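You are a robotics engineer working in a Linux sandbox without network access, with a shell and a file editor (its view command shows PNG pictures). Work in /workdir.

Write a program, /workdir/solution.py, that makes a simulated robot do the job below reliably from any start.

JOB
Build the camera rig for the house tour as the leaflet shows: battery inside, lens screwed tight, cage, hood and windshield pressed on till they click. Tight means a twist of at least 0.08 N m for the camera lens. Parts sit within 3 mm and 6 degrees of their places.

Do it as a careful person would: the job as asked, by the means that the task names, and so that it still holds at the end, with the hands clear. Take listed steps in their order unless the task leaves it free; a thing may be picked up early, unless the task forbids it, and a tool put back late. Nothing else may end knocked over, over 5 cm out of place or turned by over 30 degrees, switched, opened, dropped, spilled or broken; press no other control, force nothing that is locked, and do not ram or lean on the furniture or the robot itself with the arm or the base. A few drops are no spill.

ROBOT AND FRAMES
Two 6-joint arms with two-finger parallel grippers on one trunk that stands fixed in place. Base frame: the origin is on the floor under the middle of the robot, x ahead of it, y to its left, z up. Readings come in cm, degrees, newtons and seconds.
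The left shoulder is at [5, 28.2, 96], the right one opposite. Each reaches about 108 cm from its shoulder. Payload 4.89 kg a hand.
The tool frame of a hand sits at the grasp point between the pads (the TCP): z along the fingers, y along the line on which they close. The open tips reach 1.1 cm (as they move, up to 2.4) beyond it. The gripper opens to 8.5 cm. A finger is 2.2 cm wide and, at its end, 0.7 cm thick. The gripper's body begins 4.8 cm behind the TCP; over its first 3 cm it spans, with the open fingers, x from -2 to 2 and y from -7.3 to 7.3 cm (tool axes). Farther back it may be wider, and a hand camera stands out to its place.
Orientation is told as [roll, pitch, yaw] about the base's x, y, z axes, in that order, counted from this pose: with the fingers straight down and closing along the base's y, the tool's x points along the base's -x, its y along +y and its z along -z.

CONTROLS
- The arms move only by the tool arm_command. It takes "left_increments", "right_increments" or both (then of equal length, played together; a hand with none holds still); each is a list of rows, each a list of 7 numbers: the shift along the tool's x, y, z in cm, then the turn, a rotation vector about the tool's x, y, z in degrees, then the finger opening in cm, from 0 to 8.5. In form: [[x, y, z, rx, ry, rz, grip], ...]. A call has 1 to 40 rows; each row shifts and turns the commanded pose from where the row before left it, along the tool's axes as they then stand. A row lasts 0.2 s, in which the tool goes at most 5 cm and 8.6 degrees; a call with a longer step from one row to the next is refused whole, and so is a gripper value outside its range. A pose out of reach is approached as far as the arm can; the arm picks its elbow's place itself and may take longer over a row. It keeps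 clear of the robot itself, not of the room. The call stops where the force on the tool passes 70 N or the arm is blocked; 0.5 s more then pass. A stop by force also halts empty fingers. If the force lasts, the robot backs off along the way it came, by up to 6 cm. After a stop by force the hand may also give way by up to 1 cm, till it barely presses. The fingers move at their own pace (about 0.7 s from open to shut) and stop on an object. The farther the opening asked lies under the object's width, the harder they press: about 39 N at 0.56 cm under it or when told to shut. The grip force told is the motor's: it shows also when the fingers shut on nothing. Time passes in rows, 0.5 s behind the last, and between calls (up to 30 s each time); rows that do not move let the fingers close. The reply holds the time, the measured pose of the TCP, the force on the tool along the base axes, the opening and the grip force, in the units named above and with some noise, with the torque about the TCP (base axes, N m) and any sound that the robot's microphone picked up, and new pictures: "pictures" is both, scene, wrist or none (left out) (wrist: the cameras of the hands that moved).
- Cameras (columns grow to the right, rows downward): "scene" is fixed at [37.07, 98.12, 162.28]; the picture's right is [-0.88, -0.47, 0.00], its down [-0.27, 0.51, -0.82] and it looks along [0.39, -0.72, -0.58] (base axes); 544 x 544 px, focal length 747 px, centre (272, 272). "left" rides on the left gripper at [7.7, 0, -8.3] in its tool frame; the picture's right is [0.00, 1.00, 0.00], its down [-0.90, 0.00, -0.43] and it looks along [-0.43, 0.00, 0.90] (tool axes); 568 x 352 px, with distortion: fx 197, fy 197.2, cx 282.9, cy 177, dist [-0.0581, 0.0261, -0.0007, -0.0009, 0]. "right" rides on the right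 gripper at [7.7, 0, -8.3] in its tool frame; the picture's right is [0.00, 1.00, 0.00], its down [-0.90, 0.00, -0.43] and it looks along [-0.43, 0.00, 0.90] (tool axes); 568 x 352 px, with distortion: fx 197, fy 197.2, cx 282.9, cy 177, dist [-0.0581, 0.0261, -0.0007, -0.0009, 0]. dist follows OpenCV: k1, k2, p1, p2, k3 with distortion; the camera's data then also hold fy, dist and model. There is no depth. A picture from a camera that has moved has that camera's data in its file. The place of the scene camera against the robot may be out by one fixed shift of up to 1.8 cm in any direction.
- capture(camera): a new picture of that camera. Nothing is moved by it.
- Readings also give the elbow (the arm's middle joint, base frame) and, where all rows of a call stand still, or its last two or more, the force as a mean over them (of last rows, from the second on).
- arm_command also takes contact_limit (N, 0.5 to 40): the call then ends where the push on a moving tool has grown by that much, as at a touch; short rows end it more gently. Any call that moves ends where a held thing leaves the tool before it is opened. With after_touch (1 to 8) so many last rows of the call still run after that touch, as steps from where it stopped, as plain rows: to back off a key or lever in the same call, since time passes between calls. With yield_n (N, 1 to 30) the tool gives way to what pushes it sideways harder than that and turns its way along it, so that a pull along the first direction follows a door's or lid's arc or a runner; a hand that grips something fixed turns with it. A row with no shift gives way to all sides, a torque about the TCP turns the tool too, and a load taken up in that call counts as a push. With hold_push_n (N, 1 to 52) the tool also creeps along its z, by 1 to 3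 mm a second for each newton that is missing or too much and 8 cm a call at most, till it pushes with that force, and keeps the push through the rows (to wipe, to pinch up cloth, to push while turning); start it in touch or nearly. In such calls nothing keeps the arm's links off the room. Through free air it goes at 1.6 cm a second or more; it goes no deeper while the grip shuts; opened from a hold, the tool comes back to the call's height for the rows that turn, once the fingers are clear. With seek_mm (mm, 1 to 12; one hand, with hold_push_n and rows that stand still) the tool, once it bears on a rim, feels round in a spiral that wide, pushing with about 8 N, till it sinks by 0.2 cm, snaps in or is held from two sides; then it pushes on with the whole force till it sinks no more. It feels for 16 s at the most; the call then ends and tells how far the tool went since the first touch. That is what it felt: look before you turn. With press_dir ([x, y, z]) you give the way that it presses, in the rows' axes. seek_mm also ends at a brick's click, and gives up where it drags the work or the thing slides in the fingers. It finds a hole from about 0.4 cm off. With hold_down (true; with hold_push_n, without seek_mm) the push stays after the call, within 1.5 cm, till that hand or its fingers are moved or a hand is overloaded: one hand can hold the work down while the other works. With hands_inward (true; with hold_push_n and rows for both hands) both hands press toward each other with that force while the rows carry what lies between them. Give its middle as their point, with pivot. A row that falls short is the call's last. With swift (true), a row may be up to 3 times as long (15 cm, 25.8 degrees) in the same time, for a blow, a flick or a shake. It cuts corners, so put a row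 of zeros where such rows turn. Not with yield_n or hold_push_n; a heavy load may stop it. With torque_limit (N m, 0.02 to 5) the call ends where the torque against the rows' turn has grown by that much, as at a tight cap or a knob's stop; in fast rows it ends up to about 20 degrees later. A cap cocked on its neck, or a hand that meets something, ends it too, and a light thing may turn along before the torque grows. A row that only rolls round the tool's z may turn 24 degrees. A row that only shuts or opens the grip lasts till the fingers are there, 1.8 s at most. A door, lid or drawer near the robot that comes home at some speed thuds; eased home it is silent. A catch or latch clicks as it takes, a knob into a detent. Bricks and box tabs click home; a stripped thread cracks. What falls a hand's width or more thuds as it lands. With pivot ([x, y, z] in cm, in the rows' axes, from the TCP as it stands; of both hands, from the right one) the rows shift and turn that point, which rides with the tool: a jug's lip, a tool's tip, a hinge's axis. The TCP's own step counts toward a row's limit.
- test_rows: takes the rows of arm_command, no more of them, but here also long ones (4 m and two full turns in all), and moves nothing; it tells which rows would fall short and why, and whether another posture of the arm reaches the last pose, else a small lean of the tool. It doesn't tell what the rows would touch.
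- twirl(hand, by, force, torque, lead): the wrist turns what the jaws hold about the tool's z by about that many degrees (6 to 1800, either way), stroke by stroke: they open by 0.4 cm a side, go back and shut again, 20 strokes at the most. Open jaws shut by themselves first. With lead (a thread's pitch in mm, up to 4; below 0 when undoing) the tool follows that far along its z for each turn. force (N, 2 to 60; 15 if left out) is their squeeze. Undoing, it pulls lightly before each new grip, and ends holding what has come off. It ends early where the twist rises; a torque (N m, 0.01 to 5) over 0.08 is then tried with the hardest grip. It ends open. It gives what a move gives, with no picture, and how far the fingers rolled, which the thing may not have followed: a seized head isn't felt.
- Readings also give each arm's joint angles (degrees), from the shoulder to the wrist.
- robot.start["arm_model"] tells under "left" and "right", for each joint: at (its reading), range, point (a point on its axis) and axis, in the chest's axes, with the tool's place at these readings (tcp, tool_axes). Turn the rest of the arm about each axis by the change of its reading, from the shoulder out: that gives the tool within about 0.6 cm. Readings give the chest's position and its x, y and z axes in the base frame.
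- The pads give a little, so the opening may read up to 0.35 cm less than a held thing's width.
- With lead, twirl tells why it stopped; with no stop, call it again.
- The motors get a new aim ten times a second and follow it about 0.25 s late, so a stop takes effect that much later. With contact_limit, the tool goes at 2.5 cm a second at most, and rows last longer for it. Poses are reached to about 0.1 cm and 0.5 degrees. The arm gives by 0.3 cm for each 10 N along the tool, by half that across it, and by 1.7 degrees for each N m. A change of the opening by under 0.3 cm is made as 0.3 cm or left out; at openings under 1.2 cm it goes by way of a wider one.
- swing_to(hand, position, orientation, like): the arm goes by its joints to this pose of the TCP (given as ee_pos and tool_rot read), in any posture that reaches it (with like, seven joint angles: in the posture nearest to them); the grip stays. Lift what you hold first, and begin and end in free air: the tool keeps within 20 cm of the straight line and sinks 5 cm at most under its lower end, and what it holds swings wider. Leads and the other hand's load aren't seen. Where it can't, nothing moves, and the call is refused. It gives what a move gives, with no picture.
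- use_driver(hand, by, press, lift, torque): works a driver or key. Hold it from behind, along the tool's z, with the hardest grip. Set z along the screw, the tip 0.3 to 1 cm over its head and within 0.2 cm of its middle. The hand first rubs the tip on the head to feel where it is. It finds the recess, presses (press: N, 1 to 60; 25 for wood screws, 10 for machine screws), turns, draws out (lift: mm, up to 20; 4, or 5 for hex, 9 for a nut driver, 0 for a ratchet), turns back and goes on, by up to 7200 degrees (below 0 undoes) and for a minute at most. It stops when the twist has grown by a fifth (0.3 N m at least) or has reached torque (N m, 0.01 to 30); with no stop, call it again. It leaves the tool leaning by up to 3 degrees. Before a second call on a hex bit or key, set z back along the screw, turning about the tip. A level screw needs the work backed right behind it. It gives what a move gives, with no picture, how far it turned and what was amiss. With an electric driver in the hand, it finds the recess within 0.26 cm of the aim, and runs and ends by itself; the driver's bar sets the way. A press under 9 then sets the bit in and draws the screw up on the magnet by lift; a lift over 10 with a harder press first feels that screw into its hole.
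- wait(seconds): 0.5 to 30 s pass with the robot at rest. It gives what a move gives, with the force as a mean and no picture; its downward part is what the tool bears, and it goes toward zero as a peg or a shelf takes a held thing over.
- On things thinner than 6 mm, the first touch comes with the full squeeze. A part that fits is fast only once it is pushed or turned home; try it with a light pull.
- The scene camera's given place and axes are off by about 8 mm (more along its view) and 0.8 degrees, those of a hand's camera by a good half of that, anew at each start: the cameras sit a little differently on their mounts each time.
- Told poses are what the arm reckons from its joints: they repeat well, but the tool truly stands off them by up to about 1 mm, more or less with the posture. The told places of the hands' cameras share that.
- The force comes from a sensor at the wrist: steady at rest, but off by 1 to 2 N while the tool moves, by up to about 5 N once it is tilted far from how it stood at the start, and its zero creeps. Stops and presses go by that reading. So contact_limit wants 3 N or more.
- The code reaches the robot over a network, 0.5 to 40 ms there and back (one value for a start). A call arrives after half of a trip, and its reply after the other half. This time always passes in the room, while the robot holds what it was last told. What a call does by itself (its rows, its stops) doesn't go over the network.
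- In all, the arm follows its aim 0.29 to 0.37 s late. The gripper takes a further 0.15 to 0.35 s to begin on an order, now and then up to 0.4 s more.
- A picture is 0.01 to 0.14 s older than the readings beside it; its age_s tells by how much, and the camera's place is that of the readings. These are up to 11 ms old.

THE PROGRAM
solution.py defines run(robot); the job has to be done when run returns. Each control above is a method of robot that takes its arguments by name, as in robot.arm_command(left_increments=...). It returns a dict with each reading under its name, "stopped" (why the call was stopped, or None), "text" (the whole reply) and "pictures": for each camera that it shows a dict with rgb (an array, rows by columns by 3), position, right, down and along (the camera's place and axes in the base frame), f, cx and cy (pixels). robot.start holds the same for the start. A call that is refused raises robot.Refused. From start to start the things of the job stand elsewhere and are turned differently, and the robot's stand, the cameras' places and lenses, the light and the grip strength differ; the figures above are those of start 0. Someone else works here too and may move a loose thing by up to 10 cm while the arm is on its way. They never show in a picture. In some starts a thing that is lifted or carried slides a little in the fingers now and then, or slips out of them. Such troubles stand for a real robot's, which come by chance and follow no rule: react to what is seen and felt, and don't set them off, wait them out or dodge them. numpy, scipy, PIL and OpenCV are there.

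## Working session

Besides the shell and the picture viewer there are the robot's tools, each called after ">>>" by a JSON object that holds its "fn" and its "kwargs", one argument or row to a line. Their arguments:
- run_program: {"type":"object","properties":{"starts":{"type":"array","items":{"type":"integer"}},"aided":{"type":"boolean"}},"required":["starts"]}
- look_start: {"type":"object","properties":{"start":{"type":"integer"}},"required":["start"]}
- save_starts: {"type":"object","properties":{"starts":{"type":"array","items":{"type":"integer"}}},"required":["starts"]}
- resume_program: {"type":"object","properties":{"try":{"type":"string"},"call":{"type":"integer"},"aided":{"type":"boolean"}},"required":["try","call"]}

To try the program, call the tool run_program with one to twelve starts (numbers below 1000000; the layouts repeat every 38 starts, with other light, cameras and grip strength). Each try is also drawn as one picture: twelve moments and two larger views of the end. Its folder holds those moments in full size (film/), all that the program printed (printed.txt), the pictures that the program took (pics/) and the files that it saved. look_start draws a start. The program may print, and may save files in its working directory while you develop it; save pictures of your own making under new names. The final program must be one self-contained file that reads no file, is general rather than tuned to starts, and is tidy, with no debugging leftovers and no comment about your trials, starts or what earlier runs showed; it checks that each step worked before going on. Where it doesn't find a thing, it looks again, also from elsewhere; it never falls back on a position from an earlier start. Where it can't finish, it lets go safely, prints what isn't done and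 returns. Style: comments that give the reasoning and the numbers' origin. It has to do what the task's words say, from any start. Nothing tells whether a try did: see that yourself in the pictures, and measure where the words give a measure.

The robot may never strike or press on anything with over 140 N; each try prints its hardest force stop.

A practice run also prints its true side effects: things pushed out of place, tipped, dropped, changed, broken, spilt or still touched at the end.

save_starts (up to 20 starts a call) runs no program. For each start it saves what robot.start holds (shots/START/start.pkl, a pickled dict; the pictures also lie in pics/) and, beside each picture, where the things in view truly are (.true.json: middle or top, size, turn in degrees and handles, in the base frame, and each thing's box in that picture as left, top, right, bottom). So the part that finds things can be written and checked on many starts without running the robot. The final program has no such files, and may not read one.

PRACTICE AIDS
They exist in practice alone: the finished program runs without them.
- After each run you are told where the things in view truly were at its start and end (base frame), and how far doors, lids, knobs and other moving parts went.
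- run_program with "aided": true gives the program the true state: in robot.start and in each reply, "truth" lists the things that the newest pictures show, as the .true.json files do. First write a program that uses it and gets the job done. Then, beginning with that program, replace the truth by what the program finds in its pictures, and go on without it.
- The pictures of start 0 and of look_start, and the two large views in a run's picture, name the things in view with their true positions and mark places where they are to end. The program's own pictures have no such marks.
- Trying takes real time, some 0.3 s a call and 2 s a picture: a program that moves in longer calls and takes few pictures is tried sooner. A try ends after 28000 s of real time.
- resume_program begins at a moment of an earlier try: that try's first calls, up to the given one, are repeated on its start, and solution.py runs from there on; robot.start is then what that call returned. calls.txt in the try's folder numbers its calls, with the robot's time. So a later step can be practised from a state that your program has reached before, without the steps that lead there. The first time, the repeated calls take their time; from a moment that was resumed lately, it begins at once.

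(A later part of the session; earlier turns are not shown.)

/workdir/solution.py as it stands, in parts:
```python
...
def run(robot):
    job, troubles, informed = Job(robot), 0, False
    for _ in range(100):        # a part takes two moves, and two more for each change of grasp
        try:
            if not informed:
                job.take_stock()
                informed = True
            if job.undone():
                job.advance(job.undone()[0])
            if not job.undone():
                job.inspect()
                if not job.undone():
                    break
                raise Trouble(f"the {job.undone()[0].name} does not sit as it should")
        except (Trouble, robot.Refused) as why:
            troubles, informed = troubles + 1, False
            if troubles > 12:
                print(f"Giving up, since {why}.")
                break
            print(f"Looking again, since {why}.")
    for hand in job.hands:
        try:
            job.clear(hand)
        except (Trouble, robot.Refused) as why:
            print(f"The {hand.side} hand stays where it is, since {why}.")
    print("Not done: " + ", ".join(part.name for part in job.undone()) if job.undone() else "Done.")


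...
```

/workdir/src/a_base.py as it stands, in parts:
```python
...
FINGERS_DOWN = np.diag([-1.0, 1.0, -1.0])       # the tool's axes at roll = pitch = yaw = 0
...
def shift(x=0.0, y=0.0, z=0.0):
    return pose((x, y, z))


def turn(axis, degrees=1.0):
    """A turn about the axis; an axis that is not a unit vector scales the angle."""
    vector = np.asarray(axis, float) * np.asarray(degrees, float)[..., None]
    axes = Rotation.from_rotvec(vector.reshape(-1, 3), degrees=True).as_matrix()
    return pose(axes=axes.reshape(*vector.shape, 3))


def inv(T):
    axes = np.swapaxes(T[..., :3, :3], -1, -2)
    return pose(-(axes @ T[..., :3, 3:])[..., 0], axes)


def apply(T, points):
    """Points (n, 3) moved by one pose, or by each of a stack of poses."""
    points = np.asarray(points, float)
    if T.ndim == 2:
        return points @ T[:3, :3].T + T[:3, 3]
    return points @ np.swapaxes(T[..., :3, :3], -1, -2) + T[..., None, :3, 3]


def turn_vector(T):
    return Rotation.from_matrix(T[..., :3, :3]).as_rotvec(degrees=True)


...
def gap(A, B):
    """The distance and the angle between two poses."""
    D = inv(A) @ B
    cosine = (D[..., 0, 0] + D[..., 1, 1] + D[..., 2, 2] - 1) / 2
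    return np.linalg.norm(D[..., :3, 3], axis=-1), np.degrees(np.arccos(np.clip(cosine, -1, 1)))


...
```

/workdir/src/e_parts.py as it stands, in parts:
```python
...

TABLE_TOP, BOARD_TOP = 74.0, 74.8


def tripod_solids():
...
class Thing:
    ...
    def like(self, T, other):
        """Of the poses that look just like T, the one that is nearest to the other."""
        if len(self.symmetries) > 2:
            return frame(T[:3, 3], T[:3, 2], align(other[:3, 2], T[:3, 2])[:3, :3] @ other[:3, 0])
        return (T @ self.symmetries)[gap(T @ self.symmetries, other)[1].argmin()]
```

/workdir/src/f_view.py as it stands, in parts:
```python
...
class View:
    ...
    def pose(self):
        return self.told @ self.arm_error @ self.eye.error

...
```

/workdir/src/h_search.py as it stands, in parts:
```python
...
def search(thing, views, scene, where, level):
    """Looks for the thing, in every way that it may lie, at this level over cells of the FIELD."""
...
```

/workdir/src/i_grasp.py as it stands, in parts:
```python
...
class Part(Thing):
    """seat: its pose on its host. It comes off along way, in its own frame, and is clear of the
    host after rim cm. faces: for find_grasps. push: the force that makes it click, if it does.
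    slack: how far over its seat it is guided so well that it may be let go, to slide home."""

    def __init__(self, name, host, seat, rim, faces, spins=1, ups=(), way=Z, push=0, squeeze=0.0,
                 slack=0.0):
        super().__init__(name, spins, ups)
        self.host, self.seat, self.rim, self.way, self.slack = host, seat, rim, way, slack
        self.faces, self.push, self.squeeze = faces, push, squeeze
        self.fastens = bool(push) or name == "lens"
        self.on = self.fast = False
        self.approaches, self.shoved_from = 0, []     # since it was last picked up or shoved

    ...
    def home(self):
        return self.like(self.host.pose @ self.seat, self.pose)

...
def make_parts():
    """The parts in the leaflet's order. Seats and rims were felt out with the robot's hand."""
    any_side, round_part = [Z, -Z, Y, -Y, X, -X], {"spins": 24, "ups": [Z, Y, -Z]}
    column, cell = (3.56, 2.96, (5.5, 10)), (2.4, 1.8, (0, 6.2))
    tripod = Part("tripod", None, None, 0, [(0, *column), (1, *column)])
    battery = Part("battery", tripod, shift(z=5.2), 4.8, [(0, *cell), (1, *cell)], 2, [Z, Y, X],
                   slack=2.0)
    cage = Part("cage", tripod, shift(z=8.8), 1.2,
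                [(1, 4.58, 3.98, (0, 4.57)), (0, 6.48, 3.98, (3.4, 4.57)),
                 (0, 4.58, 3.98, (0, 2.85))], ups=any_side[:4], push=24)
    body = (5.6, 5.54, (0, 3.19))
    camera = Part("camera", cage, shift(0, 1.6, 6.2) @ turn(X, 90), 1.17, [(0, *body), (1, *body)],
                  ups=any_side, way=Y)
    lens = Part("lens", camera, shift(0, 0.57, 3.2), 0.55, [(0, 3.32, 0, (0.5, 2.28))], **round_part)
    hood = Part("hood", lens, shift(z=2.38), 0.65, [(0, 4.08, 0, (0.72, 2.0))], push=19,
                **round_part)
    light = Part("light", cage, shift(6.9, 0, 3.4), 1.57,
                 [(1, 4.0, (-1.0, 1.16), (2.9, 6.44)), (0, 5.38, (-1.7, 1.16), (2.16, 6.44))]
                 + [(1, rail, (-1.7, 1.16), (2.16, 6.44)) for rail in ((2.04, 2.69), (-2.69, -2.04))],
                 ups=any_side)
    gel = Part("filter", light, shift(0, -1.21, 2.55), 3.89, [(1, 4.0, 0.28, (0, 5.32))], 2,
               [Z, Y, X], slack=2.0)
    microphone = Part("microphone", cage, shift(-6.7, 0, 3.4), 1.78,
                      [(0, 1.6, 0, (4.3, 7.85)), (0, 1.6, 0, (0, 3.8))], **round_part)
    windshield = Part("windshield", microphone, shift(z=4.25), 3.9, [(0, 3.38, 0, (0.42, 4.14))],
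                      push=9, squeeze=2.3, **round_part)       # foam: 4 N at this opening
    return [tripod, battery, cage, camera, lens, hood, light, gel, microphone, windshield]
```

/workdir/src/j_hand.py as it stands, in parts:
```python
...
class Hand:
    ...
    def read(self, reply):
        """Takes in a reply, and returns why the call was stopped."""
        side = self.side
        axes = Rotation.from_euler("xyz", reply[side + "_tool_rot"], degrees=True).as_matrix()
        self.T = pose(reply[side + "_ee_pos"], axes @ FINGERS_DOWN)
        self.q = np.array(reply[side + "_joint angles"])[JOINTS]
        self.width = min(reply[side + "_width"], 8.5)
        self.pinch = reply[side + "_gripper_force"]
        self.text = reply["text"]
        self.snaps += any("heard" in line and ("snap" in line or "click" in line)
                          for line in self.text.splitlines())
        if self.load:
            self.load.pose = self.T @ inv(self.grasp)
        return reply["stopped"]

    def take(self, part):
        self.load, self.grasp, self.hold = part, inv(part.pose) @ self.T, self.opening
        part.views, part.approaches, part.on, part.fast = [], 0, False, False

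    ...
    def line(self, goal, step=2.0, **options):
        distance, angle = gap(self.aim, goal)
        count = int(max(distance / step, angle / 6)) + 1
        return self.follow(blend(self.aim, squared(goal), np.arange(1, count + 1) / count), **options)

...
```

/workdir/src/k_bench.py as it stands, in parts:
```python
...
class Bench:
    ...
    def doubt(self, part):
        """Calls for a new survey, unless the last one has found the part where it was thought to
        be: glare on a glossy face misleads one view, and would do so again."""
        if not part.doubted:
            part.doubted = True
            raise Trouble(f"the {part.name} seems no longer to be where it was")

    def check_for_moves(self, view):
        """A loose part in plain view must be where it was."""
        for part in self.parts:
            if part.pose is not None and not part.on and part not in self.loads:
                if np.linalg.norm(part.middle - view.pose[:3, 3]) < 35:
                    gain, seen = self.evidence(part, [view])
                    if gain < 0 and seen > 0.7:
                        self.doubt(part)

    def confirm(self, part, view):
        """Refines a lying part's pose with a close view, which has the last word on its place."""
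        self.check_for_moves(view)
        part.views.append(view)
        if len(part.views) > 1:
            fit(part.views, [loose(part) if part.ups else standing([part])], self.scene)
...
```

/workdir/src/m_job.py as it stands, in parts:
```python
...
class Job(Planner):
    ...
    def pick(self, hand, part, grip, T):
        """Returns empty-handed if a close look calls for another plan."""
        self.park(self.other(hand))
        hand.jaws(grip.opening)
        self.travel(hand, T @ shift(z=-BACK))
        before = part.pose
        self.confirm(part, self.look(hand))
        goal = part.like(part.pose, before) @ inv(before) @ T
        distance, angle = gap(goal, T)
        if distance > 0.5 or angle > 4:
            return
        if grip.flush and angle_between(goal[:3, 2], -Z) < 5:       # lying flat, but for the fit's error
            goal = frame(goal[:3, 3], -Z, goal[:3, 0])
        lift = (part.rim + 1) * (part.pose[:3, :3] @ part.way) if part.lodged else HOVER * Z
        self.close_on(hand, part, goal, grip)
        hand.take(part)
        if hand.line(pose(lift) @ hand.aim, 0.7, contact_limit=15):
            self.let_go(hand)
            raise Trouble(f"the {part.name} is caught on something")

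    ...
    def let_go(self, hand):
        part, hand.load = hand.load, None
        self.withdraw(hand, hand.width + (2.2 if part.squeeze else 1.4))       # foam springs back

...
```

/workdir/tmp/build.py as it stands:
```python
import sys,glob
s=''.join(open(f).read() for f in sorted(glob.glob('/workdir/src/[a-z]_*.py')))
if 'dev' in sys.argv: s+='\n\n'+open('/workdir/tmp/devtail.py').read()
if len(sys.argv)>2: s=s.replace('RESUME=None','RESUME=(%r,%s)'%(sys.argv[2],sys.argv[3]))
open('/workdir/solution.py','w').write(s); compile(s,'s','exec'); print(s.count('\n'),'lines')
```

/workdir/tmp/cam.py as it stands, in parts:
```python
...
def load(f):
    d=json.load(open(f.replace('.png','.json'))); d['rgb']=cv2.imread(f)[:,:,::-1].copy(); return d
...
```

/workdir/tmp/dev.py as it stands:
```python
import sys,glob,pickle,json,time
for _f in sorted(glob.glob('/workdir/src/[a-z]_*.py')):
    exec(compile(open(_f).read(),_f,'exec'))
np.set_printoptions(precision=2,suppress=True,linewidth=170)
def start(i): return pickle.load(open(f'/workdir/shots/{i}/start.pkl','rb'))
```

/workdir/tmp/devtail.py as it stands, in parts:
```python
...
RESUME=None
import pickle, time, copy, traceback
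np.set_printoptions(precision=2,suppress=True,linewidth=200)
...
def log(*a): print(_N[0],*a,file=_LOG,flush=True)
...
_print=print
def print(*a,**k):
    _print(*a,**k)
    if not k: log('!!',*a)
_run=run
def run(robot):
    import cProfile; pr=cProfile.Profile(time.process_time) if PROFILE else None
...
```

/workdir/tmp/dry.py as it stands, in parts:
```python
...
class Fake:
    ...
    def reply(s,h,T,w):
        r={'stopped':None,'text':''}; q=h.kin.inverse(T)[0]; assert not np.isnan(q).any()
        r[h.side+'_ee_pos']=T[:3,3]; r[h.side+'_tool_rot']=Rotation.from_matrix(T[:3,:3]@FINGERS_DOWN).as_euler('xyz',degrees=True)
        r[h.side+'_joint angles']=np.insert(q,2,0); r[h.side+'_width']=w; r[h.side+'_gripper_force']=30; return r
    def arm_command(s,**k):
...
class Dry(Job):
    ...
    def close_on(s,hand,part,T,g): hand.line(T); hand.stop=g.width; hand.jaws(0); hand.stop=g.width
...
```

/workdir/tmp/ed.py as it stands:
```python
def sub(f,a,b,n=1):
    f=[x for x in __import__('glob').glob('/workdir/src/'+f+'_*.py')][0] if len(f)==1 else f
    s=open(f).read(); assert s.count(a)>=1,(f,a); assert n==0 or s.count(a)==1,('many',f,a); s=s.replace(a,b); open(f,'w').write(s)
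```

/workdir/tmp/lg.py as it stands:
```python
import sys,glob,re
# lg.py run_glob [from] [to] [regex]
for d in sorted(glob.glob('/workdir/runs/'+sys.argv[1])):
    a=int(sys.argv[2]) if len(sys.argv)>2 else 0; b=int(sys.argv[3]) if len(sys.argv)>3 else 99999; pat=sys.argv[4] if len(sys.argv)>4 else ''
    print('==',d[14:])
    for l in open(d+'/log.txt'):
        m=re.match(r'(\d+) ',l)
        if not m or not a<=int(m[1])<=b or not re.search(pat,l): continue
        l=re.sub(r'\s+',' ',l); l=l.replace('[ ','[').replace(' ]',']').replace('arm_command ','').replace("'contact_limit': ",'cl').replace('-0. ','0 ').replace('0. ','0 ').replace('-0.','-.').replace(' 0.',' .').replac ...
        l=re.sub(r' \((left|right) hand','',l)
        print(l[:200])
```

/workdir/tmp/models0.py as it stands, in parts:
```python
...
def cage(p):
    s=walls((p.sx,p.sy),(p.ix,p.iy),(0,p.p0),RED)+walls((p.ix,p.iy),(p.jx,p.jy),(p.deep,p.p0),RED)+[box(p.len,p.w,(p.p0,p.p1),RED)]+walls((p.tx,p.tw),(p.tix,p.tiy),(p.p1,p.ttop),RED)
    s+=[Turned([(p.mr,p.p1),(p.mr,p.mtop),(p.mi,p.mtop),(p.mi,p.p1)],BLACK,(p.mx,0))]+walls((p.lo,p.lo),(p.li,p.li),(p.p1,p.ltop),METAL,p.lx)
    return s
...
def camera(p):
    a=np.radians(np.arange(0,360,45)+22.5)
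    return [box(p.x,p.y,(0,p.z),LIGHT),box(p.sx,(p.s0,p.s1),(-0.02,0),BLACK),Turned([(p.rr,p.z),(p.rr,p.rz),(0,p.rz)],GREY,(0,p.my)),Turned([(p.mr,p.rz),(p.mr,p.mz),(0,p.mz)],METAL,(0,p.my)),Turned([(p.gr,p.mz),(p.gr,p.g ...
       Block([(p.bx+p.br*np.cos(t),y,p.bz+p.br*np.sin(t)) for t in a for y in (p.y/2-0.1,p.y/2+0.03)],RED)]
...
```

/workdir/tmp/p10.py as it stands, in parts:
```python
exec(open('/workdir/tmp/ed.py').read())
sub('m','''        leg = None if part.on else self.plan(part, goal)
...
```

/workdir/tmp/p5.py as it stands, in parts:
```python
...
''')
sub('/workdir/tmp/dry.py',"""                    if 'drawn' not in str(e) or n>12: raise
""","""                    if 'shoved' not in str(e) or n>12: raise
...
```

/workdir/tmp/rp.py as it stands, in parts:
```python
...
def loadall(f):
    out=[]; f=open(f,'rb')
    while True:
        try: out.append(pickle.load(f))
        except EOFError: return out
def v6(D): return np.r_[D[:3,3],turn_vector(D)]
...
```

```bash
cd /workdir; cat > tmp/t91.py <<'EOF'
exec(open('/workdir/tmp/rp.py').read())
for d in sorted(glob.glob('/workdir/runs/04[1-49]*')):
    L=open(d+'/log.txt').read()
    m=re.search(r'^(\d+)\s+closed filter',L,re.M)
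    if not m: continue
    n=int(m[1]); rec=loadall(d+'/rec.pkl'); st=[x for x in loadall(d+'/states.pkl') if x[0]>n and x[1]=='advance']
    if not st: continue
    st=st[0][2]; side='left' if 'left_increments' in rec[n][1] else 'right'
    if st[side][2]!='filter': continue
    def T(k):
        r=rec[k][2]; return pose(r[side+'_ee_pos'],Rotation.from_euler('xyz',r[side+'_tool_rot'],degrees=True).as_matrix()@FINGERS_DOWN)
    P=T(n)@inv(st[side][3]); slot=st['right board'][0]@shift(-7,-7.5,0.8)@turn(Z,90)
    if gap(P,slot)[1]>90: P=P@turn(Z,180)
    D=inv(slot)@P
    print(d[14:],'foot',v6(D),'top y %.2f'%apply(D,4.5*Z)[1],'closing turned',turn_vector(inv(T(n-1))@T(n)).round(1),'fz %.1f'%(rec[n+1][2][side+'_contact_force'][2]-rec[n-1][2][side+'_contact_force'][2]))
EOF
python tmp/t91.py
```

```text
041_start25 foot [  0.13  -0.04  -0.02  -7.56   0.55 -10.23] top y 0.54 closing turned [-0.3  0.1 -0.9] fz -4.4
041_start26 foot [ 0.1  -0.08 -0.05 -3.26  0.28 -0.48] top y 0.18 closing turned [ 0.1 -0.  -0.1] fz -0.8
041_start29 foot [-0.03 -0.03 -0.11 -0.38  0.24  0.39] top y -0.00 closing turned [0. 0. 0.] fz -0.9
041_start32 foot [ 0.11 -0.2   0.   -7.48  0.02 -2.53] top y 0.38 closing turned [-0.2  0.  -0.8] fz -4.0
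041_start33 foot [-0.06 -0.08 -0.04 -4.76 -0.07 -1.36] top y 0.29 closing turned [-0.  -0.  -0.3] fz -3.9
041_start34 foot [-0.05  0.05 -0.06 -3.8   0.43 -0.98] top y 0.35 closing turned [ 0.2 -0.  -0.2] fz -0.7
041_start38 foot [ 0.06 -0.05 -0.11 -3.46  0.54 -0.1 ] top y 0.22 closing turned [0.1 0.  0. ] fz -0.4
041_start39 foot [-0.08 -0.09 -0.03 -4.51  0.75 -0.38] top y 0.26 closing turned [-0.1 -0.5 -0.1] fz -0.3
041_start40 foot [ 0.02 -0.08 -0.09 -3.04  1.12 -0.76] top y 0.16 closing turned [ 0.  -0.  -0.1] fz -1.1
043_start49 foot [ 0.07  0.06 -0.06 -3.13  0.36 -0.68] top y 0.31 closing turned [0.2 0.  0. ] fz -0.8
043_start54 foot [-0.03 -0.2  -0.11 -3.67 -0.09 -0.72] top y 0.09 closing turned [0. 0. 0.] fz -0.4
043_start60 foot [-0.04 -0.2  -0.04 -2.85  0.68 -0.19] top y 0.03 closing turned [-0.1  0.   0. ] fz -0.6
043_start64 foot [ 0.   -0.13 -0.11 -4.19  0.66  1.36] top y 0.20 closing turned [-0.   0.   0.5] fz -0.6
043_start72 foot [ 0.02 -0.15 -0.07 -3.67  0.26 -0.3 ] top y 0.14 closing turned [-0.1 -0.  -0.1] fz -0.6
043_start74 foot [-0.03 -0.16 -0.11 -4.15  0.12 -0.63] top y 0.16 closing turned [-0.1  0.  -0. ] fz -0.6
044_start76 foot [-0.03  0.02 -0.05 -2.88  1.07  0.18] top y 0.25 closing turned [ 0.2 -0.   0. ] fz -0.8
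044_start77 foot [-0.11 -0.01 -0.05 -2.96 -0.28  0.29] top y 0.22 closing turned [0. 0. 0.] fz -0.9
044_start78 foot [ 0.   -0.15  0.01 -2.33  0.75 -0.15] top y 0.03 closing turned [0. 0. 0.] fz -0.3
044_start79 foot [-0.03 -0.07 -0.13 -2.92  0.55 -0.82] top y 0.16 closing turned [-0.   0.   0.1] fz 0.0
044_start80 foot [ 0.05  0.06 -0.12 -3.4   0.24 -0.34] top y 0.32 closing turned [ 0.2  0.1 -0.1] fz -0.4
044_start83 foot [ 0.02 -0.1  -0.41 -3.32  1.86 -0.45] top y 0.16 closing turned [0. 0. 0.] fz -0.9
049_start81 foot [ 0.01 -0.02 -0.12 -3.12  0.01 -0.1 ] top y 0.23 closing turned [ 0.2 -0.   0. ] fz -0.8
049_start82 foot [-0.07 -0.08 -0.14 -3.85  0.53 -0.37] top y 0.22 closing turned [0. 0. 0.] fz -0.9
049_start84 foot [ 0.07 -0.09  0.06 -2.82  0.66  0.06] top y 0.13 closing turned [0. 0. 0.] fz -0.2
049_start85 foot [-0.04 -0.05 -0.12 -3.35  0.57 -0.53] top y 0.21 closing turned [ 0.1 -0.  -0.1] fz -1.4
049_start86 foot [ 0.01 -0.16 -0.07 -4.23 -0.22 -3.44] top y 0.17 closing turned [-0.2 -0.1 -1. ] fz -4.5
049_start88 foot [-0.05 -0.08 -0.15 -3.46  0.3  -0.85] top y 0.19 closing turned [-0.2 -0.  -0. ] fz -0.7
```

```bash
cd /workdir; cat > tmp/p11.py <<'EOF'
exec(open('/workdir/tmp/ed.py').read())
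sub('j','''        self.pinch = reply[side + "_gripper_force"]
''','''        self.pinch, self.borne = reply[side + "_gripper_force"], -reply[side + "_contact_force"][2]
''')
sub('m','''        self.close_on(hand, part, goal, grip)
        hand.take(part)
        if hand.line(pose(lift) @ hand.aim, 0.7, contact_limit=15):
            self.let_go(hand)
''','''        heaviest = hand.borne + part.weight + 2     # a board or the rig would add 3.5 N or more
        self.close_on(hand, part, goal, grip)
        hand.take(part)
        gripped = hand.aim
        if hand.line(pose(lift) @ gripped, 0.7, contact_limit=15) or hand.borne > heaviest:
            hand.line(gripped, 0.3, contact_limit=8)
            self.let_go(hand)
''')
sub('k','''            self.doubt(part)
        part.approaches += 1
''','''            self.doubt(part)
        # The filter jams in its slot if it is gripped 1.5 degrees askew; the board shows the way.
        slot = part.like(self.boards[1].pose @ FILTER_SLOT, part.pose)
        if part.name == "filter" and np.less(gap(part.pose, slot), (1, 20)).all():
            part.pose = pose(part.pose[:3, 3], slot[:3, :3])
        part.approaches += 1
''')
sub('e','''TABLE_TOP, BOARD_TOP = 74.0, 74.8
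''','''TABLE_TOP, BOARD_TOP = 74.0, 74.8
FILTER_SLOT = shift(-7, -7.5, 0.8) @ turn(Z, 90)        # on the right board
''')
sub('i','''    slack: how far over its seat it is guided so well that it may be let go, to slide home."""
''','''    slack: how far over its seat it is guided so well that it may be let go, to slide home.
    weight: in N, as the wrist reads it."""
''')
sub('i','''                 slack=0.0):
''','''                 slack=0.0, weight=1.0):
''')
sub('i','''        self.faces, self.push, self.squeeze = faces, push, squeeze
''','''        self.faces, self.push, self.squeeze, self.weight = faces, push, squeeze, weight
''')
sub('i','''[(0, *column), (1, *column)])''','''[(0, *column), (1, *column)], weight=4.5)''')
sub('i','''ups=any_side[:4], push=24)''','''ups=any_side[:4], push=24, weight=1.8)''')
sub('i','''ups=any_side, way=Y)''','''ups=any_side, way=Y, weight=2.1)''')
sub('/workdir/tmp/dry.py',"r[h.side+'_gripper_force']=30;","r[h.side+'_gripper_force']=30; r[h.side+'_contact_force']=[0,0,0];")
EOF
python tmp/p11.py; cat > tmp/t92.py <<'EOF'
import glob,pickle,re,sys,numpy as np,collections
np.set_printoptions(precision=1,suppress=True,linewidth=200)
def loadall(f):
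    out=[]; f=open(f,'rb')
    while True:
        try: out.append(pickle.load(f))
        except Exception: return out
D=collections.defaultdict(list)
for d in sorted(glob.glob('/workdir/runs/0[34]*')):
    try: L=open(d+'/log.txt').read()
    except: continue
    rec=loadall(d+'/rec.pkl')
    for m in re.finditer(r'^(\d+)\s+closed (\w+)',L,re.M):
        n=int(m[1])
        if n+1>=len(rec) or rec[n+1][0]!='arm_command' or rec[n+1][1].get('contact_limit')!=15: continue
        side='left' if 'left_increments' in rec[n][1] else 'right'
        f=lambda k:np.array(rec[k][2][side+'_contact_force'])
        k=n
        while rec[k][0]!='capture': k-=1
        while rec[k][0]=='capture': k-=1
        D[m[2]].append((d[14:],n,f(k)[2]-f(n+1)[2]))
for p,v in D.items():
    z=np.array([x[2] for x in v])
    print(p,len(v),np.percentile(z,[0,5,50,95,100]),np.sort(z)[-6:])
EOF
python tmp/t92.py; cat runs/049_start86/log.txt | grep -n "capture" | head -2; python - <<'EOF'
import pickle
f=open('/workdir/runs/049_start86/rec.pkl','rb'); pickle.load(f)
for i in range(12):
    n,k,c=pickle.load(f)
    if n=='capture': print(list(c)); break
EOF
```

```text
tripod 49 [3.2 3.5 4.  4.6 4.9] [4.5 4.5 4.5 4.6 4.8 4.9]
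battery 61 [0.  0.3 1.  1.5 2. ] [1.4 1.4 1.5 1.5 1.6 2. ]
cage 47 [0.5 0.8 1.4 2.  2.2] [1.9 1.9 1.9 2.  2.1 2.2]
camera 49 [1.3 1.5 2.  2.8 3. ] [2.6 2.6 2.7 2.9 2.9 3. ]
lens 62 [-0.5  0.4  0.8  1.5  1.6] [1.3 1.4 1.5 1.5 1.6 1.6]
hood 44 [-0.4  0.   0.6  1.2  1.3] [1.1 1.1 1.2 1.2 1.3 1.3]
light 44 [0.3 0.4 1.  1.8 1.9] [1.5 1.5 1.7 1.8 1.8 1.9]
filter 46 [-0.9  0.   0.5  3.7  4.5] [1.3 1.5 3.4 3.8 4.4 4.5]
microphone 45 [-0.6 -0.3  0.7  1.2  1.9] [1.  1.  1.1 1.2 1.2 1.9]
windshield 44 [-1.  -0.4  0.5  1.3  1.3] [1.  1.1 1.2 1.3 1.3 1.3]
['stopped', 'text', 'taken', 'pictures']
```

```bash
cd /workdir; cat > tmp/p12.py <<'EOF'
exec(open('/workdir/tmp/ed.py').read())
sub('m','heaviest = hand.borne + part.weight + 2     # a board or the rig would add 3.5 N or more','heaviest = hand.borne + part.weight + 1.7       # a board or the rig adds 3 N or more')
sub('i','weight=4.5','weight=4.0'); sub('i','weight=1.8','weight=1.4'); sub('i','weight=2.1','weight=2.0'); sub('i','weight=1.0','weight=0.9')
EOF
python tmp/p12.py; python tmp/build.py dev; cd tmp; timeout 300 python dry.py 9
```

```text
2627 lines
9 34s 125 DOWN(r tri 76,0 up[0 0 1] yaw-90) bat@0 cag@0 cam@60 [roll 0.5] len@0 hoo@0 lig@0 fil@0 mic@0 win@15
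```

>>> {"fn": "run_program", "kwargs": {
  "starts": [124,89,90,91,93,94],
  "aided": false
}}

```text
start 124: the program ran to its end; ended at 281 s after 136 calls; force stops 0; side effects: none; picture: runs/050_start124/film.png
truly, at the start (base frame, cm): tripod grip middle [73.4, -2.3, 79.0], turned -168.0 degrees; battery pack middle [94.2, 19.7, 77.9], turned 63.0 degrees; video camera middle [71.7, 28.7, 76.6], turned -48.0 degrees; video light middle [92.3, -20.8, 78.0], turned 109.0 degrees; light filter middle [73.9, -38.0, 77.4], turned -90.0 degrees; microphone middle [91.4, -40.5, 78.8], turned -173.0 degrees; camera cage middle [86.8, 32.6, 77.4], turned -127.0 degrees; camera lens middle [66.3, -24.2, 75.5], turned -2.0 degrees; lens hood middle [79.4, -26.6, 75.8], turned -18.0 degrees; foam windshield middle [92.3, -28.8, 77.6], turned 45.0 degrees; parts board middle [81.5, 27.1, 75.0], turned -85.0 degrees
truly, at the end (base frame, cm): tripod grip middle [78.3, -0.1, 79.0], turned -91.0 degrees; battery pack middle [76.2, -0.1, 82.3], turned 90.0 degrees; video camera middle [71.7, 28.7, 76.6], turned -48.0 degrees; video light middle [92.3, -20.8, 78.0], turned 109.0 degrees; light filter middle [73.9, -38.0, 77.4], turned -90.0 degrees; microphone middle [91.4, -40.5, 78.8], turned -173.0 degrees; camera cage middle [86.9, 32.7, 77.4], turned -127.0 degrees; camera lens middle [66.3, -24.2, 75.5], turned -2.0 degrees; lens hood middle [79.4, -26.6, 75.8], turned -18.0 degrees; foam windshield middle [92.3, -28.8, 77.6], turned 45.0 degrees; parts board middle [81.0, -30.5, 75.2], turned -90.0 degrees; leaflet middle [109.2, 4.2, 87.3], turned -91.0 degrees; parts board middle [81.5, 27.1, 75.0], turned -85.0 degrees
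Looking again, since the cage has slipped out of the left hand.
Traceback (most recent call last):
  File "solution.py", line 2625, in run
    else: _run(Rec(robot))
          ~~~~^^^^^^^^^^^^
  File "solution.py", line 2515, in run
    job.take_stock()
    ~~~~~~~~~~~~~~^^
  File "solution.py", line 1823, in take_stock
    self.find_parts([part for part in lying if part.pose is None
    ~~~~~~~~~~~~~~~^^^^^^^^^^^^^^^^^^^^^^^^^^^^^^^^^^^^^^^^^^^^^
  File "solution.py", line 1751, in find_parts
    if self.find(part, views) < 0.5:
       ~~~~~~~~~^^^^^^^^^^^^^
  File "solution.py", line 2564, in g
    r=f(s,*a,**k)
  File "solution.py", line 1712, in find
    for level in [0] * 3 + [12.2] * self.cage.on + [17.8] * self.camera.on:
                           ~~~~~~~^~~~~~~~~~~~~~
TypeError: can't multiply sequence by non-int of type 'numpy.bool'

calls 136 401s cpu 74s

start 89: the program ran to its end; ended at 264 s after 129 calls; force stops 0; side effects: none; picture: runs/050_start89/film.png
truly, at the start (base frame, cm): tripod grip middle [83.7, 8.9, 79.0], turned -67.0 degrees; battery pack middle [92.5, 20.4, 75.2], turned -30.0 degrees; video camera middle [68.4, 49.0, 76.3], turned -139.0 degrees; video light middle [91.4, -22.6, 78.0], turned -175.0 degrees; light filter middle [73.6, -31.2, 77.4], turned -80.0 degrees; microphone middle [70.5, -23.1, 78.8], turned 135.0 degrees; camera cage middle [89.6, 44.9, 77.4], turned 110.0 degrees; camera lens middle [88.7, -9.8, 76.3], turned -138.0 degrees; lens hood middle [69.1, -32.2, 75.8], turned 92.0 degrees; foam windshield middle [68.1, -7.5, 75.7], turned -178.0 degrees; parts board middle [82.7, 38.4, 75.0], turned -96.0 degrees; parts board middle [79.4, -22.7, 75.2], turned -80.0 degrees
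truly, at the end (base frame, cm): tripod grip middle [78.2, 11.0, 79.0], turned -90.0 degrees; battery pack middle [76.2, 11.0, 82.3], turned -89.0 degrees; video camera middle [68.4, 49.0, 76.3], turned -139.0 degrees; video light middle [91.4, -22.6, 78.0], turned -175.0 degrees; light filter middle [73.6, -31.2, 77.4], turned -80.0 degrees; microphone middle [70.5, -23.1, 78.8], turned 135.0 degrees; camera cage middle [89.7, 45.2, 77.4], turned 111.0 degrees; camera lens middle [88.7, -9.8, 76.3], turned -138.0 degrees; lens hood middle [69.1, -32.2, 75.8], turned 92.0 degrees; foam windshield middle [68.1, -7.5, 75.7], turned -178.0 degrees; leaflet middle [108.3, -1.5, 87.3], turned -84.0 degrees; parts board middle [79.4, -22.7, 75.2], turned -80.0 degrees; parts board middle [82.7, 38.4, 75.0], turned -96.0 degrees
Looking again, since the cage has slipped out of the left hand.
Traceback (most recent call last):
  File "solution.py", line 2625, in run
    else: _run(Rec(robot))
          ~~~~^^^^^^^^^^^^
  File "solution.py", line 2515, in run
    job.take_stock()
    ~~~~~~~~~~~~~~^^
  File "solution.py", line 1823, in take_stock
    self.find_parts([part for part in lying if part.pose is None
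    ~~~~~~~~~~~~~~~^^^^^^^^^^^^^^^^^^^^^^^^^^^^^^^^^^^^^^^^^^^^^
  File "solution.py", line 1751, in find_parts
    if self.find(part, views) < 0.5:
       ~~~~~~~~~^^^^^^^^^^^^^
  File "solution.py", line 2564, in g
    r=f(s,*a,**k)
  File "solution.py", line 1712, in find
    for level in [0] * 3 + [12.2] * self.cage.on + [17.8] * self.camera.on:
                           ~~~~~~~^~~~~~~~~~~~~~
TypeError: can't multiply sequence by non-int of type 'numpy.bool'

calls 129 422s cpu 74s

start 90: the program ran to its end; ended at 492 s after 222 calls; force stops 0; side effects: none; picture: runs/050_start90/film.png
truly, at the start (base frame, cm): tripod grip middle [75.2, 0.4, 79.0], turned 152.0 degrees; battery pack middle [97.2, 31.5, 74.9], turned 71.0 degrees; video camera middle [70.9, 35.9, 76.6], turned 172.0 degrees; video light middle [96.3, -27.3, 77.2], turned 75.0 degrees; light filter middle [73.9, -33.0, 77.4], turned -90.0 degrees; microphone middle [91.0, -25.6, 78.8], turned -54.0 degrees; camera cage middle [77.3, 20.8, 77.4], turned 156.0 degrees; camera lens middle [66.1, -16.9, 75.5], turned 29.0 degrees; lens hood middle [77.2, -20.2, 75.8], turned 116.0 degrees; foam windshield middle [84.1, -30.4, 77.6], turned -161.0 degrees; parts board middle [79.0, 32.9, 75.0], turned -111.0 degrees
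truly, at the end (base frame, cm): tripod grip middle [78.3, 0.1, 79.0], turned -90.0 degrees; video camera middle [71.0, 35.9, 76.6], turned 172.0 degrees; video light middle [96.3, -27.3, 77.2], turned 75.0 degrees; light filter middle [73.9, -33.0, 77.4], turned -90.0 degrees; microphone middle [91.0, -25.6, 78.8], turned -54.0 degrees; camera cage middle [76.2, 0.1, 85.4], turned -90.0 degrees; camera lens middle [66.1, -16.9, 75.5], turned 29.0 degrees; lens hood middle [77.2, -20.2, 75.8], turned 116.0 degrees; foam windshield middle [84.1, -30.4, 77.6], turned -161.0 degrees; parts board middle [81.0, -25.5, 75.2], turned -90.0 degrees; leaflet middle [109.1, -0.7, 87.3], turned -91.0 degrees; parts board middle [79.0, 32.9, 75.0], turned -111.0 degrees
Looking again, since the battery has slipped out of the left hand.
Looking again, since the camera has slipped out of the left hand.
Traceback (most recent call last):
  File "solution.py", line 2625, in run
    else: _run(Rec(robot))
          ~~~~^^^^^^^^^^^^
  File "solution.py", line 2515, in run
    job.take_stock()
    ~~~~~~~~~~~~~~^^
  File "solution.py", line 1823, in take_stock
    self.find_parts([part for part in lying if part.pose is None
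    ~~~~~~~~~~~~~~~^^^^^^^^^^^^^^^^^^^^^^^^^^^^^^^^^^^^^^^^^^^^^
  File "solution.py", line 1751, in find_parts
    if self.find(part, views) < 0.5:
       ~~~~~~~~~^^^^^^^^^^^^^
  File "solution.py", line 2564, in g
    r=f(s,*a,**k)
  File "solution.py", line 1712, in find
    for level in [0] * 3 + [12.2] * self.cage.on + [17.8] * self.camera.on:
                                                   ~~~~~~~^~~~~~~~~~~~~~~~
TypeError: can't multiply sequence by non-int of type 'numpy.bool'

calls 222 699s cpu 116s

start 91: the program ran to its end; ended at 282 s after 133 calls; force stops 0; side effects: none; picture: runs/050_start91/film.png
truly, at the start (base frame, cm): tripod grip middle [79.0, 1.2, 79.0], turned -13.0 degrees; battery pack middle [95.9, 39.3, 77.9], turned -67.0 degrees; video camera middle [74.0, 37.7, 76.6], turned -168.0 degrees; video light middle [85.5, -15.9, 78.0], turned -54.0 degrees; light filter middle [78.9, -33.0, 77.4], turned -90.0 degrees; microphone middle [101.4, -23.5, 78.0], turned -6.0 degrees; camera cage middle [93.8, 28.2, 77.4], turned 41.0 degrees; camera lens middle [70.8, -16.0, 75.5], turned 93.0 degrees; lens hood middle [97.1, -29.7, 75.8], turned 119.0 degrees; foam windshield middle [101.4, -38.5, 76.9], turned 95.0 degrees; parts board middle [84.7, 32.1, 75.0], turned -89.0 degrees
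truly, at the end (base frame, cm): tripod grip middle [79.3, 1.2, 79.0], turned -90.0 degrees; battery pack middle [77.2, 1.2, 82.3], turned -90.0 degrees; video camera middle [74.0, 37.7, 76.6], turned -168.0 degrees; video light middle [85.5, -15.9, 78.0], turned -54.0 degrees; light filter middle [78.9, -33.0, 77.4], turned -90.0 degrees; microphone middle [101.4, -23.5, 78.0], turned -6.0 degrees; camera cage middle [95.0, 26.9, 77.4], turned 41.0 degrees; camera lens middle [70.8, -16.0, 75.5], turned 93.0 degrees; lens hood middle [97.1, -29.7, 75.8], turned 119.0 degrees; foam windshield middle [101.4, -38.5, 76.9], turned 95.0 degrees; parts board middle [86.0, -25.5, 75.2], turned -90.0 degrees; leaflet middle [113.5, 3.2, 87.3], turned -88.0 degrees
Looking again, since the cage has slipped out of the left hand.
Traceback (most recent call last):
  File "solution.py", line 2625, in run
    else: _run(Rec(robot))
          ~~~~^^^^^^^^^^^^
  File "solution.py", line 2515, in run
    job.take_stock()
    ~~~~~~~~~~~~~~^^
  File "solution.py", line 1823, in take_stock
    self.find_parts([part for part in lying if part.pose is None
    ~~~~~~~~~~~~~~~^^^^^^^^^^^^^^^^^^^^^^^^^^^^^^^^^^^^^^^^^^^^^
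  File "solution.py", line 1751, in find_parts
    if self.find(part, views) < 0.5:
       ~~~~~~~~~^^^^^^^^^^^^^
  File "solution.py", line 2564, in g
    r=f(s,*a,**k)
  File "solution.py", line 1712, in find
    for level in [0] * 3 + [12.2] * self.cage.on + [17.8] * self.camera.on:
                           ~~~~~~~^~~~~~~~~~~~~~
TypeError: can't multiply sequence by non-int of type 'numpy.bool'

calls 133 398s cpu 71s

start 93: the program ran to its end; ended at 994 s after 416 calls; force stops 0; side effects: none; picture: runs/050_start93/film.png
truly, at the start (base frame, cm): tripod grip middle [80.4, 5.3, 79.0], turned 23.0 degrees; battery pack middle [69.7, 38.9, 77.9], turned 166.0 degrees; video camera middle [93.4, 33.2, 76.4], turned 2.0 degrees; video light middle [87.4, -14.9, 78.0], turned -10.0 degrees; light filter middle [72.3, -31.7, 77.4], turned -93.0 degrees; microphone middle [82.9, -38.1, 78.0], turned -5.0 degrees; camera cage middle [79.2, 17.3, 76.0], turned 7.0 degrees; camera lens middle [90.4, -35.3, 76.3], turned -58.0 degrees; lens hood middle [70.9, -21.8, 75.8], turned -169.0 degrees; foam windshield middle [96.5, -22.3, 76.9], turned 7.0 degrees; parts board middle [79.8, -24.6, 75.2], turned -93.0 degrees
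truly, at the end (base frame, cm): tripod grip middle [79.0, 0.3, 79.0], turned -89.0 degrees; video camera middle [76.7, 0.3, 89.0], turned -89.0 degrees; video light middle [76.8, -6.6, 89.4], turned -88.0 degrees; light filter middle [75.9, -6.7, 91.4], turned -88.0 degrees; microphone middle [76.8, 6.9, 90.3], turned -180.0 degrees; camera cage middle [76.9, 0.3, 85.4], turned -89.0 degrees; camera lens middle [73.8, 0.3, 89.6], turned -89.0 degrees; lens hood middle [71.9, 0.3, 89.6], turned 91.0 degrees; foam windshield middle [76.8, 6.9, 93.3], turned 81.0 degrees; parts board middle [79.4, 33.5, 75.0], turned -90.0 degrees
Looking again, since the filter seems no longer to be where it was.
Done.
calls 416 1194s cpu 184s

start 94: the program ran to its end; ended at 1063 s after 437 calls; force stops 0; side effects: none; picture: runs/050_start94/film.png
truly, at the start (base frame, cm): tripod grip middle [67.7, 4.1, 79.0], turned 140.0 degrees; battery pack middle [92.9, 19.8, 77.9], turned 31.0 degrees; video camera middle [67.5, 26.2, 76.2], turned 8.0 degrees; video light middle [70.5, -4.9, 76.7], turned 13.0 degrees; light filter middle [71.9, -32.4, 77.4], turned -89.0 degrees; microphone middle [94.9, -28.9, 78.0], turned -76.0 degrees; camera cage middle [95.7, 34.6, 77.4], turned 55.0 degrees; camera lens middle [66.5, -37.6, 75.9], turned -38.0 degrees; lens hood middle [88.9, -31.3, 75.8], turned 10.0 degrees; foam windshield middle [95.7, -18.8, 76.9], turned -82.0 degrees; parts board middle [83.3, 30.6, 75.0], turned -90.0 degrees; parts board middle [78.8, -24.7, 75.2], turned -89.0 degrees
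truly, at the end (base frame, cm): tripod grip middle [73.9, 12.1, 79.0], turned -90.0 degrees; video camera middle [71.6, 12.2, 89.0], turned -90.0 degrees; video light middle [71.5, 5.2, 89.4], turned -89.0 degrees; light filter middle [70.6, 5.2, 91.4], turned -89.0 degrees; microphone middle [71.8, 18.8, 90.3], turned -25.0 degrees; camera cage middle [71.8, 12.1, 85.4], turned -90.0 degrees; camera lens middle [68.7, 12.1, 89.6], turned -90.0 degrees; lens hood middle [66.8, 12.1, 89.6], turned -90.0 degrees; foam windshield middle [71.8, 18.8, 93.3], turned -117.0 degrees
Looking again, since the windshield has slipped out of the right hand.
Done.
calls 437 1294s cpu 215s
```

```bash
cd /workdir; for r in 050_start124 050_start89 050_start91; do python tmp/lg.py $r 66 104 | cut -c1-190 | grep -A12 "plan cage"; done; python tmp/lg.py 050_start90 30 222 '!!|>|closed|plan'| cut -c1-200; grep -c slipped runs/04[1-9]*/printed.txt | tr '\n' ' '; grep -h slipped runs/0[34]*/printed.txt | sort | uniq -c
```

```text
76 plan cage left w4.0 lean 0 final 273s 
82 confirm [.03 -.01 .02 .26 -.01 -.01] .88 
86 closed cage 3.94 
87 plan cage left held final 295s 
88 > l {} [.4, .0, -.4] [row 5): the held thing left the tool; the commanded pose is now the measured one] 
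89 !! Looking again, since the cage has slipped out of the left hand. 
71 plan cage left w4.0 lean 0 final 288s 
75 confirm [-.01 -.02 .01 -.08 -.04 -.04] .87 
79 closed cage 3.95 
80 plan cage left held final 314s 
81 > l {} [-.4, .3, .0] [heard: thud, row 7): the held thing left the tool; the commanded pose is now the measured one] 
82 !! Looking again, since the cage has slipped out of the left hand. 
76 plan cage left w4.0 lean 0 final 268s 
80 confirm [-.02 .01 .03 -.13 .05 -.11] .91 
84 closed cage 3.96 
85 plan cage left held final 288s 
86 > l {} [.0, -.1, -.7] [row 5): the held thing left the tool; the commanded pose is now the measured one] 
87 > l {cl8} [.2, -.4, -.8] [left hand out of reach, approached as far as the arm can: row 4 (row 4: joint 3 at its end (1 is at the shoulder); short by .9 cm and .0 degrees)] 
87 !! Looking again, since the cage has slipped out of the left hand. 
== 050_start90
30 plan tripod left w3.0 lean 0 final 174s 
38 closed tripod 3.0 
39 plan tripod left held final 214s 
43 > l {cl3.5} [.2, -.1, -1.4] [row 8] 
46 plan battery left w2.4 lean 0 (rest, array([89. , 50.6, 74.9]), array([., 1., .])) 241s 
53 closed battery 2.4 
54 plan battery left held (rest, array([89. , 32.4, 75.7]), array([., 1., .])) 263s 
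55 > l {} [-.2, .1, -.3] [row 4): the held thing left the tool; the commanded pose is now the measured one] 
56 !! Looking again, since the battery has slipped out of the left hand. 
100 plan battery left w1.8 lean 0 (rest, array([89. , 50.6, 75.2]), array([1., ., .])) 376s 
108 closed battery 1.8 
109 plan battery left held (rest, array([90.55, 32.82, 76.]), array([1., ., .])) 408s 
113 > l {cl3.5} [-.2, -.6, .8] [row 9] 
116 plan battery left w1.8 lean 30 final 431s 
122 closed battery 1.8 
123 plan battery left held final 442s 
138 plan cage left w4.0 lean 0 final 493s 
148 closed cage 3.96 
149 plan cage left held final 518s 
160 > l {cl10} [-1.7, -.7, 1.4] [row 17] 
161 > l {cl24.0} [-3.3, -.4, .4] [heard: snap, row 24] 
165 plan camera left w5.6 lean 30 final 576s 
175 closed camera 5.6 
176 plan camera left held final 603s 
177 > l {} [-1.8, .7, .9] [row 4): the held thing left the tool; the commanded pose is now the measured one] 
178 !! Looking again, since the camera has slipped out of the left hand. 
222 !! Traceback (most recent call last): 
222 !! calls 222 699s cpu 116s 
runs/041_start25/printed.txt:1 runs/041_start26/printed.txt:1 runs/041_start29/printed.txt:1 runs/041_start32/printed.txt:0 runs/041_start33/printed.txt:0 runs/041_start34/printed.txt:1 runs/041_start35/printed.txt:2 runs/041_start38/printed.txt:0 runs/041_start39/printed.txt:2 runs/041_start40/printed.txt:0 runs/042_start5/printed.txt:0 runs/043_start49/printed.txt:3 runs/043_start54/printed.txt:0 runs/043_start60/printed.txt:0 runs/043_start64/printed.txt:0 runs/043_start72/printed.txt:0 runs/043_start74/printed.txt:0 runs/044_start76/printed.txt:0 runs/044_start77/printed.txt:1 runs/044_start78/printed.txt:2 runs/044_start79/printed.txt:2 runs/044_start80/printed.txt:1 runs/044_start83/printed.txt:1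 runs/045_start5/printed.txt:0 runs/046_start5/printed.txt:2 runs/047_start79/printed.txt:0 runs/048_start79/printed.txt:0 runs/049_start81/printed.txt:0 runs/049_start82/printed.txt:0 runs/049_start84/printed.txt:0 runs/049_start85/printed.txt:0 runs/049_start86/printed.txt:0 runs/049_start88/printed.txt:0       1     raise Trouble(f"the {part.name} has slipped out of the {self.side} hand")
      1 <run_path>.Trouble: the windshield has slipped out of the right hand
      1 Giving up, since the windshield has slipped out of the left hand.
     10 Looking again, since the battery has slipped out of the left hand.
      2 Looking again, since the cage has slipped out of the left hand.
      3 Looking again, since the camera has slipped out of the left hand.
      7 Looking again, since the filter has slipped out of the right hand.
      1 Looking again, since the hood has slipped out of the right hand.
      1 Looking again, since the microphone has slipped out of the left hand.
      2 Looking again, since the microphone has slipped out of the right hand.
      3 Looking again, since the windshield has slipped out of the left hand.
      3 Looking again, since the windshield has slipped out of the right hand.
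```

```bash
cd /workdir; cat > tmp/p13.py <<'EOF'
exec(open('/workdir/tmp/ed.py').read())
sub('k','''        for level in [0] * 3 + [12.2] * self.cage.on + [17.8] * self.camera.on:
''','''        shelves = [level for part, level in ((self.cage, 12.2), (self.camera, 17.8)) if part.on]
        for level in [0, 0, 0, *shelves]:
''')
sub('m','''        except (Trouble, robot.Refused) as why:
            troubles''','''        except Exception as why:        # a refused call or a failed fit must not strand the arms
            troubles''')
sub('m','''        except (Trouble, robot.Refused) as why:
            print(f"The''','''        except Exception as why:
            print(f"The''')
sub('/workdir/tmp/devtail.py','''    if not k: log('!!',*a)
''','''    if not k: log('!!',*a)
    if sys.exc_info()[0] not in (None,Trouble) and not k: _print('BUG',traceback.format_exc()[-1200:])
''')
sub('/workdir/tmp/devtail.py','import pickle, time, copy, traceback','import pickle, time, copy, traceback, sys')
EOF
python tmp/p13.py; python tmp/build.py dev; grep -n "\] \* \|\* \[" src/*.py | cut -c1-170; python -m pyflakes solution.py 2>&1 | head
```

```text
2629 lines
src/b_shape.py:73:            points.append(a + share[:, None] * (b - a))
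src/b_shape.py:125:            outward = unit(eye[:2] + t[:, None] * rays[won, :2] - self.cones[which, :2])
src/b_shape.py:162:                | ((normal[0] * normal[1]).sum(1) < 0.75))
src/b_shape.py:170:        spots = 2 * ((np.arange(1500)[:, None] * [0.7548777, 0.5698403]) % 1) - 1   # R2 sequence
src/b_shape.py:178:            points.append(eye + depth[hits, None] * rays[hits])
src/d_robot.py:59:            q1 = angle_about(up, out[:, None] * ahead + aside * n0, wrist - base)
src/d_robot.py:122:    upper_end = elbow + kin.axes[1] * (kin.axes[1] @ (shoulder - elbow))
src/g_fit.py:28:    return Freedom([thing], thing.pose @ pose(thing.shape.middle), [cm] * 3 + [degrees] * 3)
src/g_fit.py:62:        tones = MEAN_TONES[paints] + lit[..., None] * LIT
src/g_fit.py:74:        normal = along[:, ::-1] * [1, -1]
src/g_fit.py:77:        line = (pixels[:, None] + offsets[:, None] * normal[:, None]).astype(np.float32)
src/g_fit.py:97:        clear = np.clip((contrast[each, k] - 0.015) / 0.08, 0, 1) * trust[each, k] * (merit.max(1) > 0)
src/g_fit.py:98:        return points, offsets[k] + 0.5 * between, clear, (normal[..., None] * slope).sum(1)
src/g_fit.py:118:                            + [[arm_error] * 3 + [2 * arm_error] * 3] * len(views)
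src/g_fit.py:119:                            + [[1.0] * 6] * len(eyes))
src/h_search.py:24:        mean = (backdrop.gains[cell, paints[side, :count]] * visible).mean(1)
src/h_search.py:93:        shifts = best + step * np.array(list(itertools.product(range(-7, 8), repeat=3))) * [1, 1, 1.7]
src/h_search.py:159:        results.append((score[0] * support * usual, gain[0], support, thing.pose))
src/h_search.py:168:    stances = pose(-apply(thing.stances, shape.middle[None])[:, 0] * [1, 1, 0]) @ thing.stances
src/k_bench.py:161:                    (place * hand.mirror + aside * [1, 1, 0], target * hand.mirror, wide)
src/k_bench.py:291:            part.views = [view for view in views + part.views[-1:] * part.lodged
src/k_bench.py:453:        merit = np.array(merit)[:, None] * (1 - 0.15 * np.abs(poses[..., 2, 1]))
src/l_plan.py:18:        aside = (grasps[..., :2, 3] * grasps[..., :2, 0]).sum(-1)   # the jaws centre the other way
src/l_plan.py:75:        stances = pose(-apply(stances, part.shape.middle[None])[:, 0] * [1, 1, 0]) @ stances
src/l_plan.py:139:            here, starts = np.r_[holds[:-1] + np.inf, 0], [part.pose] * len(holds)
src/l_plan.py:181:        stroke, best = unit(stops[-1][0] * [1, 1, 0]), (None, np.inf)
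src/m_job.py:9:NUDGES = [(0, 0)] * 2 + [(radius * np.cos(a), radius * np.sin(a))
src/m_job.py:53:                    hand.rows(np.array([tips @ shift(z=-fingertip(hand.opening))] * 2))
src/m_job.py:209:        hand.rows(np.array([hand.aim] * 4), hold_push_n=4)
python3.13: No module named pyflakes
```

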